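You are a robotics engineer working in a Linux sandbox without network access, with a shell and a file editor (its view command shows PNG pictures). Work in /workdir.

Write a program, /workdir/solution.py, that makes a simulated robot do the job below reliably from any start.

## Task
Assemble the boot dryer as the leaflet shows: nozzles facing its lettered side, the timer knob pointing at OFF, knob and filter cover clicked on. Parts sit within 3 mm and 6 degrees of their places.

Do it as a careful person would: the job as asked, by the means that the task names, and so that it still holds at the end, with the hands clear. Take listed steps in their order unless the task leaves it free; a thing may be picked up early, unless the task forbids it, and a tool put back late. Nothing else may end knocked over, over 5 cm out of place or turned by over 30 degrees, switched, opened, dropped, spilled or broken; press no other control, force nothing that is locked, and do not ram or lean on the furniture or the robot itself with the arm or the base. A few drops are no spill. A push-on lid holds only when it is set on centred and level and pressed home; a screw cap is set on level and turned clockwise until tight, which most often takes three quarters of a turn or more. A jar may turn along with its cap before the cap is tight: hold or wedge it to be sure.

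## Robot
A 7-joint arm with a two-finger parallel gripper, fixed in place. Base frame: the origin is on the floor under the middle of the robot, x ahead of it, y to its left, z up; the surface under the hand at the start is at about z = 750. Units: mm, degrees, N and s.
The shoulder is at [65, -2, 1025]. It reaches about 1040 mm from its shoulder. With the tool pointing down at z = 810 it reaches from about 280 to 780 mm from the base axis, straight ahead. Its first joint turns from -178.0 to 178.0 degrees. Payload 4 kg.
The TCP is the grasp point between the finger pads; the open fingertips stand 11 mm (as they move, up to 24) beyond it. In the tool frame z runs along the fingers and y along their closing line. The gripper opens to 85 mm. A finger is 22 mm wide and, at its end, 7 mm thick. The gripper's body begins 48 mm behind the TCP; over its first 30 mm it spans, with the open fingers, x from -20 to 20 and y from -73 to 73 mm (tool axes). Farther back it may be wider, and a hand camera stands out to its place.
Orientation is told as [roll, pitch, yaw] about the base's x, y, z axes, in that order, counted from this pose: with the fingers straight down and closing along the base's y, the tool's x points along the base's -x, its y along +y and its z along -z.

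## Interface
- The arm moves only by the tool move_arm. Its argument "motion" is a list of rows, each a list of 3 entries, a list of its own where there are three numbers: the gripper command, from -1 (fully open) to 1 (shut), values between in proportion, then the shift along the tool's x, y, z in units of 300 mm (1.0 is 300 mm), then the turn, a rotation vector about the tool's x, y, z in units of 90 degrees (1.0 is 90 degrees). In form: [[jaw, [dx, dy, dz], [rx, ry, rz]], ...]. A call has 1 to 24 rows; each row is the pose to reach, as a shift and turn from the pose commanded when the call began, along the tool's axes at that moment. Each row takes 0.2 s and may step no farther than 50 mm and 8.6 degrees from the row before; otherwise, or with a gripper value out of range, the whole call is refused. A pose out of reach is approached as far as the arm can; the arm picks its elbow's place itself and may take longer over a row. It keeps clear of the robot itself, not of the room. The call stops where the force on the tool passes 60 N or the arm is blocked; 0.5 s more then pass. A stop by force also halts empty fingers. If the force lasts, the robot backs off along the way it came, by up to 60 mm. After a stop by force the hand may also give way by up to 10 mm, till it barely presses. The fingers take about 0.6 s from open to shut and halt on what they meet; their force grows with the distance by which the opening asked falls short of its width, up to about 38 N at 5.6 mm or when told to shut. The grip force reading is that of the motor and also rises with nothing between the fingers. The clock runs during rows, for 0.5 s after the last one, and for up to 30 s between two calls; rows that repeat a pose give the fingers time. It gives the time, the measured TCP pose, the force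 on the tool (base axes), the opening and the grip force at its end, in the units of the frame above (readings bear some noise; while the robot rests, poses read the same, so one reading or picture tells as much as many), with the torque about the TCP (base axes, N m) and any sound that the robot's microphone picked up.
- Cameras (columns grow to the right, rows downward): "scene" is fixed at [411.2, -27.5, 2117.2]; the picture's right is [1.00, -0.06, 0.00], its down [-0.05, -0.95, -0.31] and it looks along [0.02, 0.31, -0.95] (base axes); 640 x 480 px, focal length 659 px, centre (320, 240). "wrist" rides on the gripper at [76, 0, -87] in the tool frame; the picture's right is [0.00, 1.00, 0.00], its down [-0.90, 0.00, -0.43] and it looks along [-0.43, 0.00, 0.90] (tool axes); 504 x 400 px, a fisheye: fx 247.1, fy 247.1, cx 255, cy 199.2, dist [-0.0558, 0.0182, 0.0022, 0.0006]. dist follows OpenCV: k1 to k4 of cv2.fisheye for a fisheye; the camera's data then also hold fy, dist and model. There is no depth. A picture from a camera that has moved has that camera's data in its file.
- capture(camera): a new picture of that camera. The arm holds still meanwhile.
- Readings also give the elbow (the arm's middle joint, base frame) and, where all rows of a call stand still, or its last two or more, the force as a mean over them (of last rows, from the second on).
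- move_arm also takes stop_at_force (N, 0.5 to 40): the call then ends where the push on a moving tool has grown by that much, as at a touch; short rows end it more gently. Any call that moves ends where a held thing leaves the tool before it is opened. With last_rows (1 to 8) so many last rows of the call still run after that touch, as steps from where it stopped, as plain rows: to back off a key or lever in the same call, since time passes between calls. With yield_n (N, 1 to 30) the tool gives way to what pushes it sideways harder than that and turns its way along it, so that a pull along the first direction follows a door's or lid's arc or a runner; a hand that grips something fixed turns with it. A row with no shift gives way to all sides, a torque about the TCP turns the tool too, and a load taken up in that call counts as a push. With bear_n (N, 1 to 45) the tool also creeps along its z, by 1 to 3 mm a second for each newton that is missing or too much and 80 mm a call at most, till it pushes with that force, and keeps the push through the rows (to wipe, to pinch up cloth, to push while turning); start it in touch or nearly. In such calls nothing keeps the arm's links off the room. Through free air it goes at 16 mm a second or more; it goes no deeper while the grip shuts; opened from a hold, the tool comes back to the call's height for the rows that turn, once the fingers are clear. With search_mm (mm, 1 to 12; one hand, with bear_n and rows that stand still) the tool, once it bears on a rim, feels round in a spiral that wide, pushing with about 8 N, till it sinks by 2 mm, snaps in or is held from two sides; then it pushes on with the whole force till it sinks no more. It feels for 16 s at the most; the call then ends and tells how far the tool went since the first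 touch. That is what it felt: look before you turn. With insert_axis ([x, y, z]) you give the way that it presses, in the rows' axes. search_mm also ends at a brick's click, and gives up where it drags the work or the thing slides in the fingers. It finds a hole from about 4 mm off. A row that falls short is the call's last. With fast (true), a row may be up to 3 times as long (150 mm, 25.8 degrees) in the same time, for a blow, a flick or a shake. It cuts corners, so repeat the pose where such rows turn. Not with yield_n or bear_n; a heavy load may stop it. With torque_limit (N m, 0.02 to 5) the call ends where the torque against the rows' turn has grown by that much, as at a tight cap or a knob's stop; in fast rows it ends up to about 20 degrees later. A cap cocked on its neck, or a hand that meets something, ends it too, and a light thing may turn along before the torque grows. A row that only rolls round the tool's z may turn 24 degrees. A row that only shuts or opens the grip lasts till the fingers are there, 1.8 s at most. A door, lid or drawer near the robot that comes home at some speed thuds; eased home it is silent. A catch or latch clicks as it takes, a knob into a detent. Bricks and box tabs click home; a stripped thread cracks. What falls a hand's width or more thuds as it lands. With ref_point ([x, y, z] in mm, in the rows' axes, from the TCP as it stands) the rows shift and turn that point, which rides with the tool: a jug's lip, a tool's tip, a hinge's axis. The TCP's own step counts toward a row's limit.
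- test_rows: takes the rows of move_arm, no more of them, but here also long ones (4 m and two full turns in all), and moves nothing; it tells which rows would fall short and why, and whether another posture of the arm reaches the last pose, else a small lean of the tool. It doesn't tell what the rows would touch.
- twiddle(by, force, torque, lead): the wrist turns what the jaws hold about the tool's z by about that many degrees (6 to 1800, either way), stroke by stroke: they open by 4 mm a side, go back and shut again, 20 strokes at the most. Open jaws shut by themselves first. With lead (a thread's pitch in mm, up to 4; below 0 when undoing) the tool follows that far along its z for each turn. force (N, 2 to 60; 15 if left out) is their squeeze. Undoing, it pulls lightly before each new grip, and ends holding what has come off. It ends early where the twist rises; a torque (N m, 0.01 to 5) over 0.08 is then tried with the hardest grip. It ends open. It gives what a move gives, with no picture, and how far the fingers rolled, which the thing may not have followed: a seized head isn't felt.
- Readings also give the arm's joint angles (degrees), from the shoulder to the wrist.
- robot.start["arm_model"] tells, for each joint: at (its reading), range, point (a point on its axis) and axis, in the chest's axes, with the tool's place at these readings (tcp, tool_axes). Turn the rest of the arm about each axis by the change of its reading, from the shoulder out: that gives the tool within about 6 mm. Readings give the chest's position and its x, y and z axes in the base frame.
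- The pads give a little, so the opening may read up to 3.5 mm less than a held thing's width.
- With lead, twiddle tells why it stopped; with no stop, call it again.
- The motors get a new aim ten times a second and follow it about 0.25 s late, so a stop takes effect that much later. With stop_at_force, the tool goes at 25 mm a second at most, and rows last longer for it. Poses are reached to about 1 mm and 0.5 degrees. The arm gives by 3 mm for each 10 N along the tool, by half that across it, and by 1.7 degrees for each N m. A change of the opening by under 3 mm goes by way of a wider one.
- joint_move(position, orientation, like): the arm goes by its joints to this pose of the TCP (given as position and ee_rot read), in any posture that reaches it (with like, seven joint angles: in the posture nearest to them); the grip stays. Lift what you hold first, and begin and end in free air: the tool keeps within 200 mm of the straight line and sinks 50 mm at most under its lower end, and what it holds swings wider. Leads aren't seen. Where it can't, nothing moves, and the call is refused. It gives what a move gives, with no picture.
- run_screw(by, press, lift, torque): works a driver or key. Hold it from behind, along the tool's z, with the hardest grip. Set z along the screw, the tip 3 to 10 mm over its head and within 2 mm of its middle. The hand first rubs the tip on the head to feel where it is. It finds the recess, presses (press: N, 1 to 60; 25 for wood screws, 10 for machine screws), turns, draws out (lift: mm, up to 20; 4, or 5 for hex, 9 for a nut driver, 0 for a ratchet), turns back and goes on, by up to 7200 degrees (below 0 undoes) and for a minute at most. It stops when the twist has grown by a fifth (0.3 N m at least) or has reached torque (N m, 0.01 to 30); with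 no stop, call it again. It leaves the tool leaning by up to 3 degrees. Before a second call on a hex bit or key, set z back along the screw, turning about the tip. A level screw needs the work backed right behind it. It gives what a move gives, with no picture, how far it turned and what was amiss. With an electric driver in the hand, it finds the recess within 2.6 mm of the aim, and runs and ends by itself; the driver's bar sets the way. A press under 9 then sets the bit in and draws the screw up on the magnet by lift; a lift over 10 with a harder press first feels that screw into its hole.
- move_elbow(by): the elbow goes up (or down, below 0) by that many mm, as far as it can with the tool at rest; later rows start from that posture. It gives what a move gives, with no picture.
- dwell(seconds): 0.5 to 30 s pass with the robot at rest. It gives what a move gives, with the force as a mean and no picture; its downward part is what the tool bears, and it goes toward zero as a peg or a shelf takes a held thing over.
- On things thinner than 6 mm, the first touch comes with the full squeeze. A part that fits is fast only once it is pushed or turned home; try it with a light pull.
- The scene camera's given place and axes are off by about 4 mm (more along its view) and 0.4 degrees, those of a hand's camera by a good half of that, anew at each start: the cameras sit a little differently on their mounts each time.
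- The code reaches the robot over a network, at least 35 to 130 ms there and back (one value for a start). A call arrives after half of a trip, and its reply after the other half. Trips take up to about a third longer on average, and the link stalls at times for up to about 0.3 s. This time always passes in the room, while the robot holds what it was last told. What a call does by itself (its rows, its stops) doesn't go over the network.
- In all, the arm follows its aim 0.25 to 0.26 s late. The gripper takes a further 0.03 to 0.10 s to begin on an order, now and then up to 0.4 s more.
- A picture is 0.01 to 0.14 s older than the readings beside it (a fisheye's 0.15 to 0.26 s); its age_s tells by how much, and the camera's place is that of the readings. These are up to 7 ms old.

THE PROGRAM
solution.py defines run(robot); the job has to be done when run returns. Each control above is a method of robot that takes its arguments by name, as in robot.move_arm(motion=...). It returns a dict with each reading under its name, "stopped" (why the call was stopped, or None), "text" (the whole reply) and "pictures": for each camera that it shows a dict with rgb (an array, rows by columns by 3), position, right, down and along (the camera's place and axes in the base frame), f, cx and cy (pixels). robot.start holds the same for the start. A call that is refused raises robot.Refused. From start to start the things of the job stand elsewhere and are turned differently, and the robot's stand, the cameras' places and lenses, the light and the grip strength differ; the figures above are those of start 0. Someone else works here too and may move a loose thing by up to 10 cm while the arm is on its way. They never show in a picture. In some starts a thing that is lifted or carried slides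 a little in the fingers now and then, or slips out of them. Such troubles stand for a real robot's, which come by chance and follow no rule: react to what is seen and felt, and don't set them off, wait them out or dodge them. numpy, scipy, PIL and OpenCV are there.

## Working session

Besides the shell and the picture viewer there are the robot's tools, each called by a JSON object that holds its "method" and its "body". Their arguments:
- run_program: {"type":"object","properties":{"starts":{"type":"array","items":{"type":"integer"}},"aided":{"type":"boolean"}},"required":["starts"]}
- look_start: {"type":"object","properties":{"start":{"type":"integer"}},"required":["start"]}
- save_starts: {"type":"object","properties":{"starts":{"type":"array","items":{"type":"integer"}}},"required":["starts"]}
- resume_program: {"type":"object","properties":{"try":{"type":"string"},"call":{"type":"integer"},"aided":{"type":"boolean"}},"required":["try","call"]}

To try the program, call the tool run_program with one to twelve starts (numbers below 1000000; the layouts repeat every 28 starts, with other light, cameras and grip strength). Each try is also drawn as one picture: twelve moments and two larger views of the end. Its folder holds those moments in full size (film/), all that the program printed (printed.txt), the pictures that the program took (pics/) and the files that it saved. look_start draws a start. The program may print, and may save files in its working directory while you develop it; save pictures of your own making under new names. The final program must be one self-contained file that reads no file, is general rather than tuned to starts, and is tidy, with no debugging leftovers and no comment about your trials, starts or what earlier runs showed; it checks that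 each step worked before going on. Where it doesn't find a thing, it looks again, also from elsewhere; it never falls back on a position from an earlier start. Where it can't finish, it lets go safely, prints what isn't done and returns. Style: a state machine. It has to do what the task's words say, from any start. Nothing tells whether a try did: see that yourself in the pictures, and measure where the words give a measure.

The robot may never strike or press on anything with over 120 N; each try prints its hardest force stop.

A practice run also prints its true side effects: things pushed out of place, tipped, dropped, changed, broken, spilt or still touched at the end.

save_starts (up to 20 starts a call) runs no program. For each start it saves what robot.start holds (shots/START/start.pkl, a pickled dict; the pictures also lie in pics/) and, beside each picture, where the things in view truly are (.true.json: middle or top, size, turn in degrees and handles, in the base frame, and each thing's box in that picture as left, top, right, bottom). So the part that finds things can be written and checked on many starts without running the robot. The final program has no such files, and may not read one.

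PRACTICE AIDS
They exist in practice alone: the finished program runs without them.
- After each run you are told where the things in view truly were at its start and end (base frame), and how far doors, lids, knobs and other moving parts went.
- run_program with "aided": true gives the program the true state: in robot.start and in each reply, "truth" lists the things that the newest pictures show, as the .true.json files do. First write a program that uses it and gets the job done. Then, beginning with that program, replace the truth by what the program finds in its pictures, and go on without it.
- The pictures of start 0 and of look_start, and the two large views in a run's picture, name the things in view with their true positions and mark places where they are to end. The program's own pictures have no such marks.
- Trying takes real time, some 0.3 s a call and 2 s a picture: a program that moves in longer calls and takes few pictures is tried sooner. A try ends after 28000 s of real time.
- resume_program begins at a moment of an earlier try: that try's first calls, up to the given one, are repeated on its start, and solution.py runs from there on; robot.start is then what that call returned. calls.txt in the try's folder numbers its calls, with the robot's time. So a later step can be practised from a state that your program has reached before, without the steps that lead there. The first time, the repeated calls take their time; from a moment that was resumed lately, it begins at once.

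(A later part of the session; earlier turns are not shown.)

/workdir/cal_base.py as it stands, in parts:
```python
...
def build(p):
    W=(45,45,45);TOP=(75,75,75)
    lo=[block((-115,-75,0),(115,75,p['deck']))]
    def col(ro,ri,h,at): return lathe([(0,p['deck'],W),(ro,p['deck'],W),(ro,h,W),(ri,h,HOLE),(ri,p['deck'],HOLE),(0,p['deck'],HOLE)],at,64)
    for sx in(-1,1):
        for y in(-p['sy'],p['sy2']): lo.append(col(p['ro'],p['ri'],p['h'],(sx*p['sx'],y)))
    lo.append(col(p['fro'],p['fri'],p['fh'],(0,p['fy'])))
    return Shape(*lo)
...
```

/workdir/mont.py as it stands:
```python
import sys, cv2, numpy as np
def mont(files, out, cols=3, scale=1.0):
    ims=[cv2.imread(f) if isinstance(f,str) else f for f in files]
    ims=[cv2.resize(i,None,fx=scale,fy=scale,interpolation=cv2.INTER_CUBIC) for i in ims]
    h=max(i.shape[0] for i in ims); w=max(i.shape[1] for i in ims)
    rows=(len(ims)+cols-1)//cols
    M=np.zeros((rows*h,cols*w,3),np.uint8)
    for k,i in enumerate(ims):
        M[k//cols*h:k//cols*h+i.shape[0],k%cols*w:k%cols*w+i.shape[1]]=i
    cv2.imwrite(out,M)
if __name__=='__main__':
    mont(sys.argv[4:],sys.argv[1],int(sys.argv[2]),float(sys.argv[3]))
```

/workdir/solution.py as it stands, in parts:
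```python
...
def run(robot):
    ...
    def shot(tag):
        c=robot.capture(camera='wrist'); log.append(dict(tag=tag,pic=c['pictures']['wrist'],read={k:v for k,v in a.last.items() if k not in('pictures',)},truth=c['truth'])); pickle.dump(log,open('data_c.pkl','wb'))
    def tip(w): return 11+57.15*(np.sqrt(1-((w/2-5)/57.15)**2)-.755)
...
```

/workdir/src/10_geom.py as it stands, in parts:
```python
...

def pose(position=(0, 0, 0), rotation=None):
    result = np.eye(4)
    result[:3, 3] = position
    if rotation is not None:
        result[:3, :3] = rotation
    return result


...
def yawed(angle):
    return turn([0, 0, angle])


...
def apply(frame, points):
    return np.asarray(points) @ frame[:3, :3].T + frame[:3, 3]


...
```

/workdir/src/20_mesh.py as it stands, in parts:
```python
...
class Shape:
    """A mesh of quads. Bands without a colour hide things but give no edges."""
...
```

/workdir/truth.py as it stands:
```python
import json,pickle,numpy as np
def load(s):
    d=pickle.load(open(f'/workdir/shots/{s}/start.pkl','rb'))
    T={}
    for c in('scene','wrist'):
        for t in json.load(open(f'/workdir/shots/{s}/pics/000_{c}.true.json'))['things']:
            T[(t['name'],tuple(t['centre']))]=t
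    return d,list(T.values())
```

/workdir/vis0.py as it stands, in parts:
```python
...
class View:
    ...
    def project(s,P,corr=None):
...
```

```bash
cd /workdir; sed -e "s/\[\"joints allow[^]]*\]//; s/\['mean force', [^]]*\]//; s/\['mean force: /mean/" runs/009_start0/printed.txt | cut -c1-150 | head -78; cp runs/009_start0/data_c.pkl .; python3 - <<'E'
import pickle
from mont import mont
L=pickle.load(open('data_c.pkl','rb'))
mont([l['pic']['rgb'][20:330,100:410,::-1].copy() for l in L if 'hover' in l['tag'] or l['tag'] in('filter done','knob done','nozzle done')],'v/a.png',5,1.1)
for t in L[2]['truth']:
    if 'filter' in t['name']: print(t)
for t in L[-1]['truth']:
    if t['centre'][2]>800: print(t)
E
```

```text
   servo [[1.6, -0.7, 1.6], [-0.5, 0.6, -0.3], [-0.2, 0.5, -0.3]]
filter grip [285.8 412.7  43.7] [-0.2, -0.2, -142.0] F [0.4, -0.1, -0.3] w 39.8 37.3 mean[0.11, 0.2, 0.15]'] 
lifted [287.2 410.6 201.2] [-0.2, -0.2, -142.0] F [-0.3, 0.8, -0.9] w 39.8 37.8 mean[0.02, -0.33, 0.79]'] 
   servo [[-1.3, 2.4, -0.3], [0.4, -0.1, 0.7], [-0.5, -1.1, -0.3], [0.3, -0.1, 0.3]]
   rim at 117.99812340750523
   down [410.5 430.8 118. ] [0.4, 0.1, -142.0] F [-0.4, -0.5, -0.3] w 39.8 38.1 [] 
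   down [409.9 431.  115.6] [0.3, 0.2, -141.9] F [-0.8, 0.7, 2.3] w 39.8 37.9 [] 
   down [409.7 430.8 109.9] [0.0, 0.1, -141.8] F [-2.0, 1.6, -0.8] w 39.8 37.7 [] 
   down [409.6 430.5 106.1] [0.0, 0.0, -141.8] F [-2.2, 1.7, -0.8] w 39.8 37.3 [] 
   down [409.7 431.  102.3] [0.1, -0.1, -141.9] F [-2.8, 0.9, 0.5] w 39.8 37.2 [] 
   down [409.8 431.2  98.2] [0.1, 0.0, -141.8] F [-2.7, -0.4, 1.8] w 39.8 38.3 [] 
open [410.6 431.   98.1] [0.0, 0.0, -141.8] F [0.6, 0.1, 0.0] w 54.4 0.1 mean[-0.49, -0.17, 0.21]'] 
   servo [[1.0, -0.3, 0.1], [0.7, -0.2, 1.2], [0.6, -0.2, -0.0]]
cover grip [421.4 186.8  27.9] [0.1, 0.0, -141.8] F [0.1, 0.8, -0.2] w 56.8 37.9 mean[0.01, -0.12, -0.1]'] 
lifted [421.9 185.9 201.8] [0.0, 0.0, -141.8] F [0.0, -0.3, -0.6] w 56.8 37.8 mean[-0.42, -0.21, 0.72]'] 
   servo [[1.4, 0.4, 1.0], [0.6, -0.2, -0.4], [0.7, -0.1, -0.6], [-0.6, 0.0, -0.2]]
   rim at 101.94659139528596
   down [409.8 431.7 102. ] [0.2, 0.0, -142.0] F [0.3, 0.3, -0.4] w 56.8 37.0 [] 
   down [409.9 431.1  98.8] [0.1, 0.1, -142.0] F [0.2, 1.3, -0.1] w 56.8 37.5 [] 
   down [409.9 431.1  94.9] [0.1, 0.1, -142.0] F [-0.5, 2.7, 1.7] w 56.8 37.5 [] 
   down [409.6 431.6  93.8] [0.1, 0.0, -142.0] F [-2.8, 0.3, 9.0] w 56.8 38.1 ['heard: snap'] 
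   down [409.6 431.6  93.8] [0.1, 0.1, -142.1] F [-4.8, -1.9, 16.4] w 56.8 38.0 [] 
   down [409.8 431.9  93.2] [0.0, 0.3, -142.2] F [-4.5, -4.2, 21.1] w 56.4 37.7 [] 
   down [410.5 432.   90.1] [0.0, 0.5, -142.2] F [-4.1, -2.0, 21.9] w 56.4 37.2 [] 
   down [410.5 432.   90.1] [-0.1, 0.4, -142.1] F [-6.7, -4.6, 28.4] w 56.4 36.7 [] 
   down [411.6 433.2  83.1] [-0.2, 0.5, -142.2] F [-2.9, -1.3, 22.2] w 55.9 35.0 [] 
   down [411.6 433.2  82.9] [-0.1, 0.6, -142.2] F [-4.7, -4.1, 28.7] w 55.9 35.1 [] 
open [411.6 433.2  83. ] [-0.1, 0.5, -142.2] F [0.4, -0.2, 0.0] w 70.9 0.0 mean[0.13, 0.24, -0.14]'] 
STOP None [ -1.   -0.4 -17. ]
   servo [[0.2, 0.9, 0.9], [0.2, 1.0, -0.3], [-0.9, 0.0, -0.5]]
knob grip [235.6 317.7  27.4] [-0.1, -0.2, 143.7] F [0.6, -0.5, -0.1] w 32.0 37.2 mean[0.05, -0.1, 0.0]'] 
lifted [238.3 319.  198.7] [0.0, -0.2, 143.7] F [0.0, -0.4, 0.0] w 32.0 37.6 mean[-0.46, -0.64, 0.81]'] 
   servo [[-1.0, 2.8, -0.3], [0.8, -0.4, -0.0], [-0.3, -0.3, 0.1], [-0.3, -0.3, -0.0]]
   rim at 93.93314174449935
   down [469.5 478.4  94.5] [0.1, 0.0, -142.0] F [1.0, -1.0, 0.2] w 32.0 37.0 [] 
   down [469.4 477.6  90.6] [0.1, 0.0, -142.0] F [-0.1, 0.6, -0.9] w 32.0 37.5 [] 
   down [469.6 477.9  85.9] [0.1, 0.0, -142.0] F [0.1, 0.6, -0.7] w 32.0 38.0 [] 
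   down [469.7 478.2  83.2] [0.0, 0.0, -142.0] F [-1.5, 1.0, -0.7] w 32.0 38.1 [] 
   down [469.6 478.   80.6] [0.0, 0.1, -142.0] F [-1.6, 0.9, 2.6] w 32.0 38.1 [] 
   down [469.3 478.4  80. ] [-0.1, 0.1, -142.0] F [-3.0, -0.7, 8.1] w 32.0 37.9 ['heard: snap'] 
   down [469.3 478.4  79.9] [-0.2, 0.0, -142.0] F [-5.8, -4.0, 14.0] w 32.0 37.7 [] 
   down [469.2 478.3  79.9] [-0.2, 0.3, -142.0] F [-5.0, -3.0, 19.2] w 32.0 37.3 [] 
open [469.6 478.6  79.5] [-0.2, 0.3, -142.0] F [-0.7, 0.0, -0.6] w 46.2 0.1 mean[0.14, 0.03, 0.15]'] 
STOP None [  1.3   0.9 -13.6]
   servo [[0.8, -1.9, 1.1], [0.9, -0.2, 0.1], [-0.6, 0.8, -0.1]]
tube grip [618.2 364.9  90.9] [0.5, 0.0, -142.0] F [-0.1, 0.8, 0.5] w 38.1 37.8 mean[-0.11, -0.03, 0.12]'] 
lifted [618.7 363.9 222.5] [-0.1, 0.0, -142.1] F [-0.1, 0.6, 0.3] w 37.6 37.3 mean[-0.35, -0.58, 0.71]'] 
   servo [[2.2, 0.4, 1.1], [-0.9, -0.6, -1.5], [0.1, -0.4, -0.5], [0.1, -0.5, 0.0]]
   rim at 161.26043614215644
   down [453.3 364.4 161.9] [0.3, 0.2, -142.1] F [-1.0, 1.3, -0.1] w 37.6 37.3 [] 
   down [454.  364.6 158.4] [0.1, -0.1, -142.0] F [-2.8, 1.1, -1.2] w 37.6 37.3 [] 
   down [453.8 364.3 155.3] [0.1, 0.3, -142.0] F [-0.7, 2.0, -0.5] w 37.6 37.3 [] 
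   down [454.1 364.4 153.1] [0.0, 0.1, -142.0] F [-1.9, 0.3, 3.8] w 37.6 37.0 [] 
   down [454.3 364.4 153.1] [0.0, 0.1, -142.0] F [-3.5, -1.7, 11.2] w 37.6 37.0 [] 
   down [454.8 364.6 152.9] [0.1, 0.6, -142.0] F [-5.6, -1.6, 18.5] w 37.6 36.7 [] 
   down [455.6 365.6 151.4] [0.1, 0.7, -141.9] F [-4.5, -1.7, 22.3] w 37.6 36.5 [] 
open [456.  365.9 151.1] [0.0, 0.7, -142.0] F [0.3, -0.1, -0.1] w 52.4 0.1 mean[-0.19, -0.03, -0.12]'] 
STOP None [  0.2  -0.2 -11.1]
   servo [[0.6, -0.2, 0.2], [-0.5, 1.0, 0.2], [-0.5, 0.1, 0.3]]
teal grip [317.  316.4  61. ] [0.0, 0.0, -142.0] F [-0.3, -0.2, 0.7] w 37.9 37.8 mean[0.24, 0.05, 0.01]'] 
lifted [317.5 317.2 270.6] [0.0, 0.0, -142.0] F [-0.2, 0.1, -0.4] w 37.9 38.1 mean[-0.03, -0.56, 1.03]'] 
   servo [[-0.4, -1.0, 0.8], [0.6, 0.9, -0.3], [0.6, 0.9, -0.3], [-0.1, 0.6, -0.1]]
   rim at 211.26043614215644
   down [453.6 364.7 211.1] [0.0, -0.1, -142.0] F [-0.3, 0.0, 0.1] w 37.9 37.8 [] 
   down [454.5 364.8 207.1] [0.0, 0.0, -142.0] F [0.0, -0.4, -1.1] w 37.9 37.9 [] 
   down [454.7 364.7 203.7] [0.0, 0.0, -142.0] F [-0.6, -0.4, 0.0] w 37.9 37.8 [] 
   down [454.6 364.8 199.7] [0.0, -0.1, -142.0] F [0.1, 0.2, 0.4] w 37.9 38.2 [] 
   down [454.8 365.8 195.3] [0.0, -0.1, -142.0] F [-0.3, 0.0, -0.2] w 37.9 38.4 [] 
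   down [454.4 365.3 194.8] [0.0, -0.1, -142.0] F [-1.0, -1.6, 4.8] w 37.9 37.1 [] 
   down [454.6 365.4 194.8] [0.0, 0.1, -142.0] F [-1.9, -1.4, 11.1] w 37.9 37.9 [] 
   down [455.4 365.8 194.6] [-0.1, 0.5, -142.0] F [-2.5, -3.0, 18.6] w 37.9 37.6 [] 
   down [455.8 366.8 194.4] [-0.1, 0.9, -142.0] F [-2.3, -2.4, 21.7] w 37.2 37.6 [] 
open [455.8 366.8 194.6] [-0.1, 0.8, -142.0] F [0.1, 0.4, 0.2] w 52.7 0.1 mean[-0.06, -0.14, -0.08]'] 
STOP None [ -1.7  -1.6 -16.5]
   servo [[1.3, -1.3, 1.4], [0.7, 0.3, 0.1], [0.8, -0.2, -0.7]]
nozzle grip [509.3  95.4  58.5] [0.1, -0.3, -136.8] F [0.2, 0.4, 1.2] w 41.1 37.6 mean[-0.1, -0.17, 0.25]'] 
lifted [508.1  93.4 318.7] [0.1, -0.3, -136.8] F [-0.4, -0.5, -0.1] w 41.1 37.8 mean[-0.14, -0.43, 0.68]'] 
   servo [[-1.6, -0.7, 0.5], [-0.0, 0.1, -0.5], [0.5, 0.0, -0.2], [0.2, -0.8, -0.4]]
{'name': 'black odour filter', 'centre': [409.0, 430.0, 819.0], 'size': [40.0, 40.0, 34.0], 'yaw': -25.0, 'tilt': 0, 'foot_top_z': [802.0, 836.0]}
{'name': 'blue filter cover', 'centre': [421.0, 186.0, 762.0], 'size': [57.0, 57.0, 24.0], 'yaw': -1.0, 'tilt': 0, 'foot_top_z': [750.0, 774.0]}
{'name': 'orange nozzle', 'centre': [462.0, 370.0, 976.0], 'size': [42.0, 57.0, 83.0], 'yaw': 127.0, 'tilt': 0, 'foot_top_z': [934.0, 1017.0]}
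{'name': 'grey air tube', 'centre': [422.0, 543.0, 852.0], 'size': [38.0, 38.0, 96.0], 'yaw': -61.0, 'tilt': 0, 'foot_top_z': [804.0, 900.0]}
{'name': 'grey air tube', 'centre': [453.0, 363.0, 852.0], 'size': [38.0, 38.0, 96.0], 'yaw': -141.0, 'tilt': 0, 'foot_top_z': [804.0, 900.0]}
{'name': 'teal extension tube', 'centre': [454.0, 364.0, 917.0], 'size': [38.0, 38.0, 66.0], 'yaw': 72.0, 'tilt': 0, 'foot_top_z': [884.0, 950.0]}
{'name': 'black odour filter', 'centre': [409.0, 431.0, 819.0], 'size': [40.0, 40.0, 34.0], 'yaw': -25.0, 'tilt': 0, 'foot_top_z': [802.0, 836.0]}
{'name': 'blue filter cover', 'centre': [410.0, 431.0, 828.0], 'size': [57.0, 57.0, 24.0], 'yaw': 3.0, 'tilt': 0, 'foot_top_z': [816.0, 840.0]}
{'name': 'red timer knob', 'centre': [469.0, 478.0, 812.0], 'size': [32.0, 32.0, 19.0], 'yaw': -52.0, 'tilt': 0, 'foot_top_z': [803.0, 822.0]}
{'name': 'leaflet', 'centre': [615.0, 657.0, 883.0], 'size': [420.0, 193.0, 265.0], 'yaw': -40.0, 'tilt': 0, 'foot_top_z': [750.0, 1015.0]}
```

View /workdir/v/a.png

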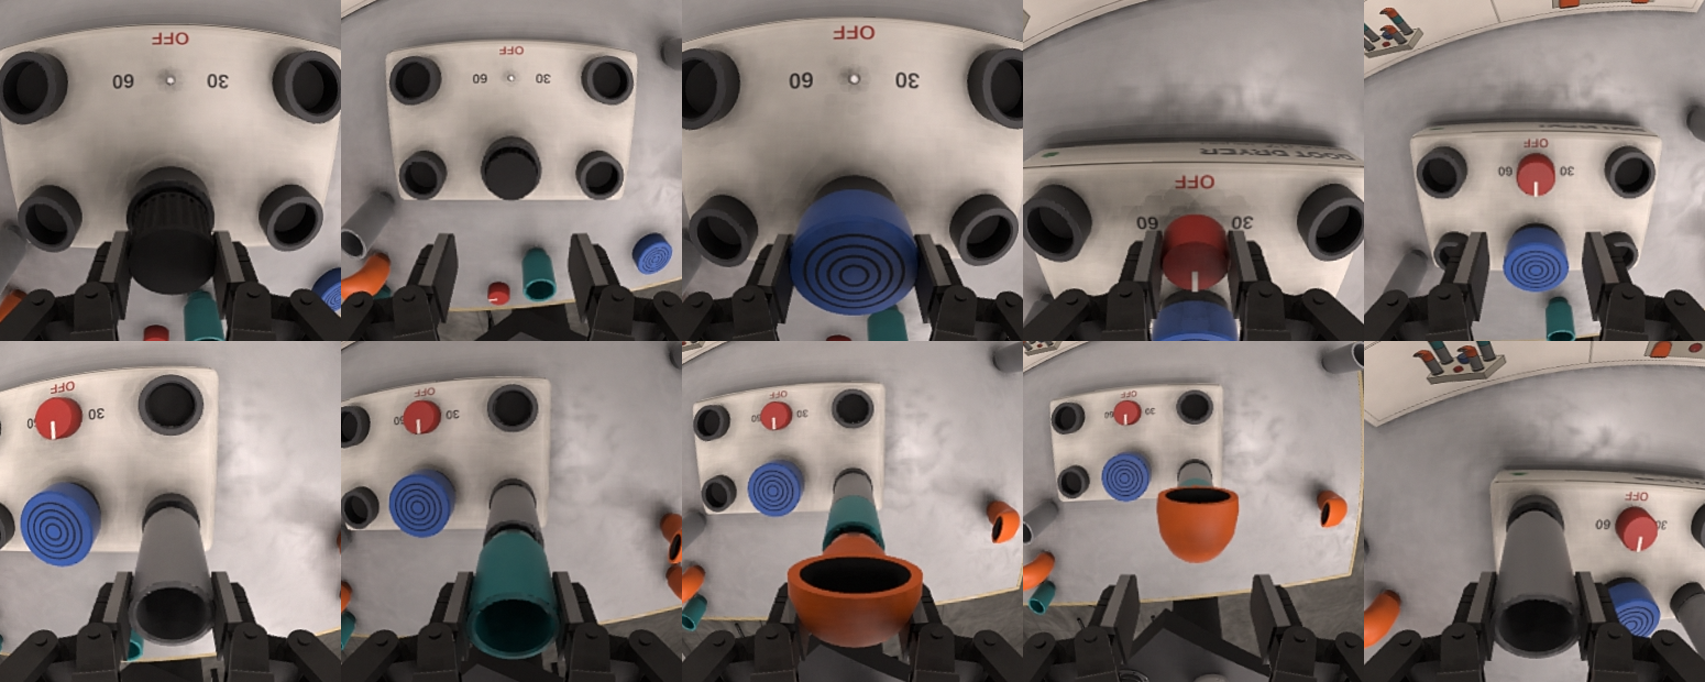

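```bash
cd /workdir
python3 - <<'E'
import pickle,numpy as np
L=pickle.load(open('data_c.pkl','rb'))
for l in L:
    if 'done' in l['tag']: continue
    p=np.array(l['read']['position']); t=min(l['truth'],key=lambda t:np.linalg.norm(np.array(t['centre'])-p))
    print(l['tag'],t['name'],(np.array(t['centre'])-p).round(),t['tilt'])
from calib import *
Wc=(215,210,200)
def leaf(p):
    def r(w,y,z,t): return np.array([[-w,y,z],[w,y,z],[w,y+t,z],[-w,y+t,z]],float)
    return Shape([(r(0,p['y0'],0,0),Wc),(r(p['w'],p['y0'],0,1),Wc),(r(p['w'],p['y1'],p['h'],1),Wc),(r(0,p['y1'],p['h'],0),Wc)])
a=np.radians(-40); ims=[]
from truth import load
for s in(0,1,2):
    d,T=load(s); v=View(d['pictures']['scene']); 
    if s==0:
        T0=pose([615,657,750],yawed(-40)); im=v.rgb[:,:,::-1].copy()
        for y,z in((-96,0),(96,0),(96,265),(50,265),(0,265)):
            for x in(-210,210):
                q=v.project(apply(T0,[x,y,z])); cv2.circle(im,tuple(q.round().astype(int)),2,(0,0,255),-1); cv2.putText(im,f'{y},{z}',tuple(q.round().astype(int)),0,.35,(255,0,0))
        ims.append(cv2.resize(im[:260,260:560],None,fx=2,fy=2))
    if s==1: ims.append(cv2.resize(v.rgb[60:320,340:640,::-1],None,fx=2,fy=2))
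mont(ims,'v/a.png',2,1)
E
df -h /workdir | tail -1
```

```text
filter held black odour filter [ -0.   0. -25.] 0
filter hover black odour filter [  1.   0. -25.] 0
cover held blue filter cover [  0.   0. -14.] 0
cover hover blue filter cover [  0.   0. -14.] 0
knob held red timer knob [ -0.   0. -16.] 0
knob hover red timer knob [ -0.  -0. -16.] 0
tube held grey air tube [ -1.  -1. -50.] 1
tube hover grey air tube [  0.   0. -50.] 1
teal held teal extension tube [  1.  -0. -26.] 0
teal hover teal extension tube [  1.  -0. -26.] 0
nozzle held orange nozzle [  7.   7. -15.] 0
nozzle hover orange nozzle [  7.   5. -15.] 0
tube held grey air tube [  0.  -0. -42.] 0
tube hover grey air tube [ -0.   0. -42.] 0
/dev/vda        252G  1.5G   80G   2% /
```

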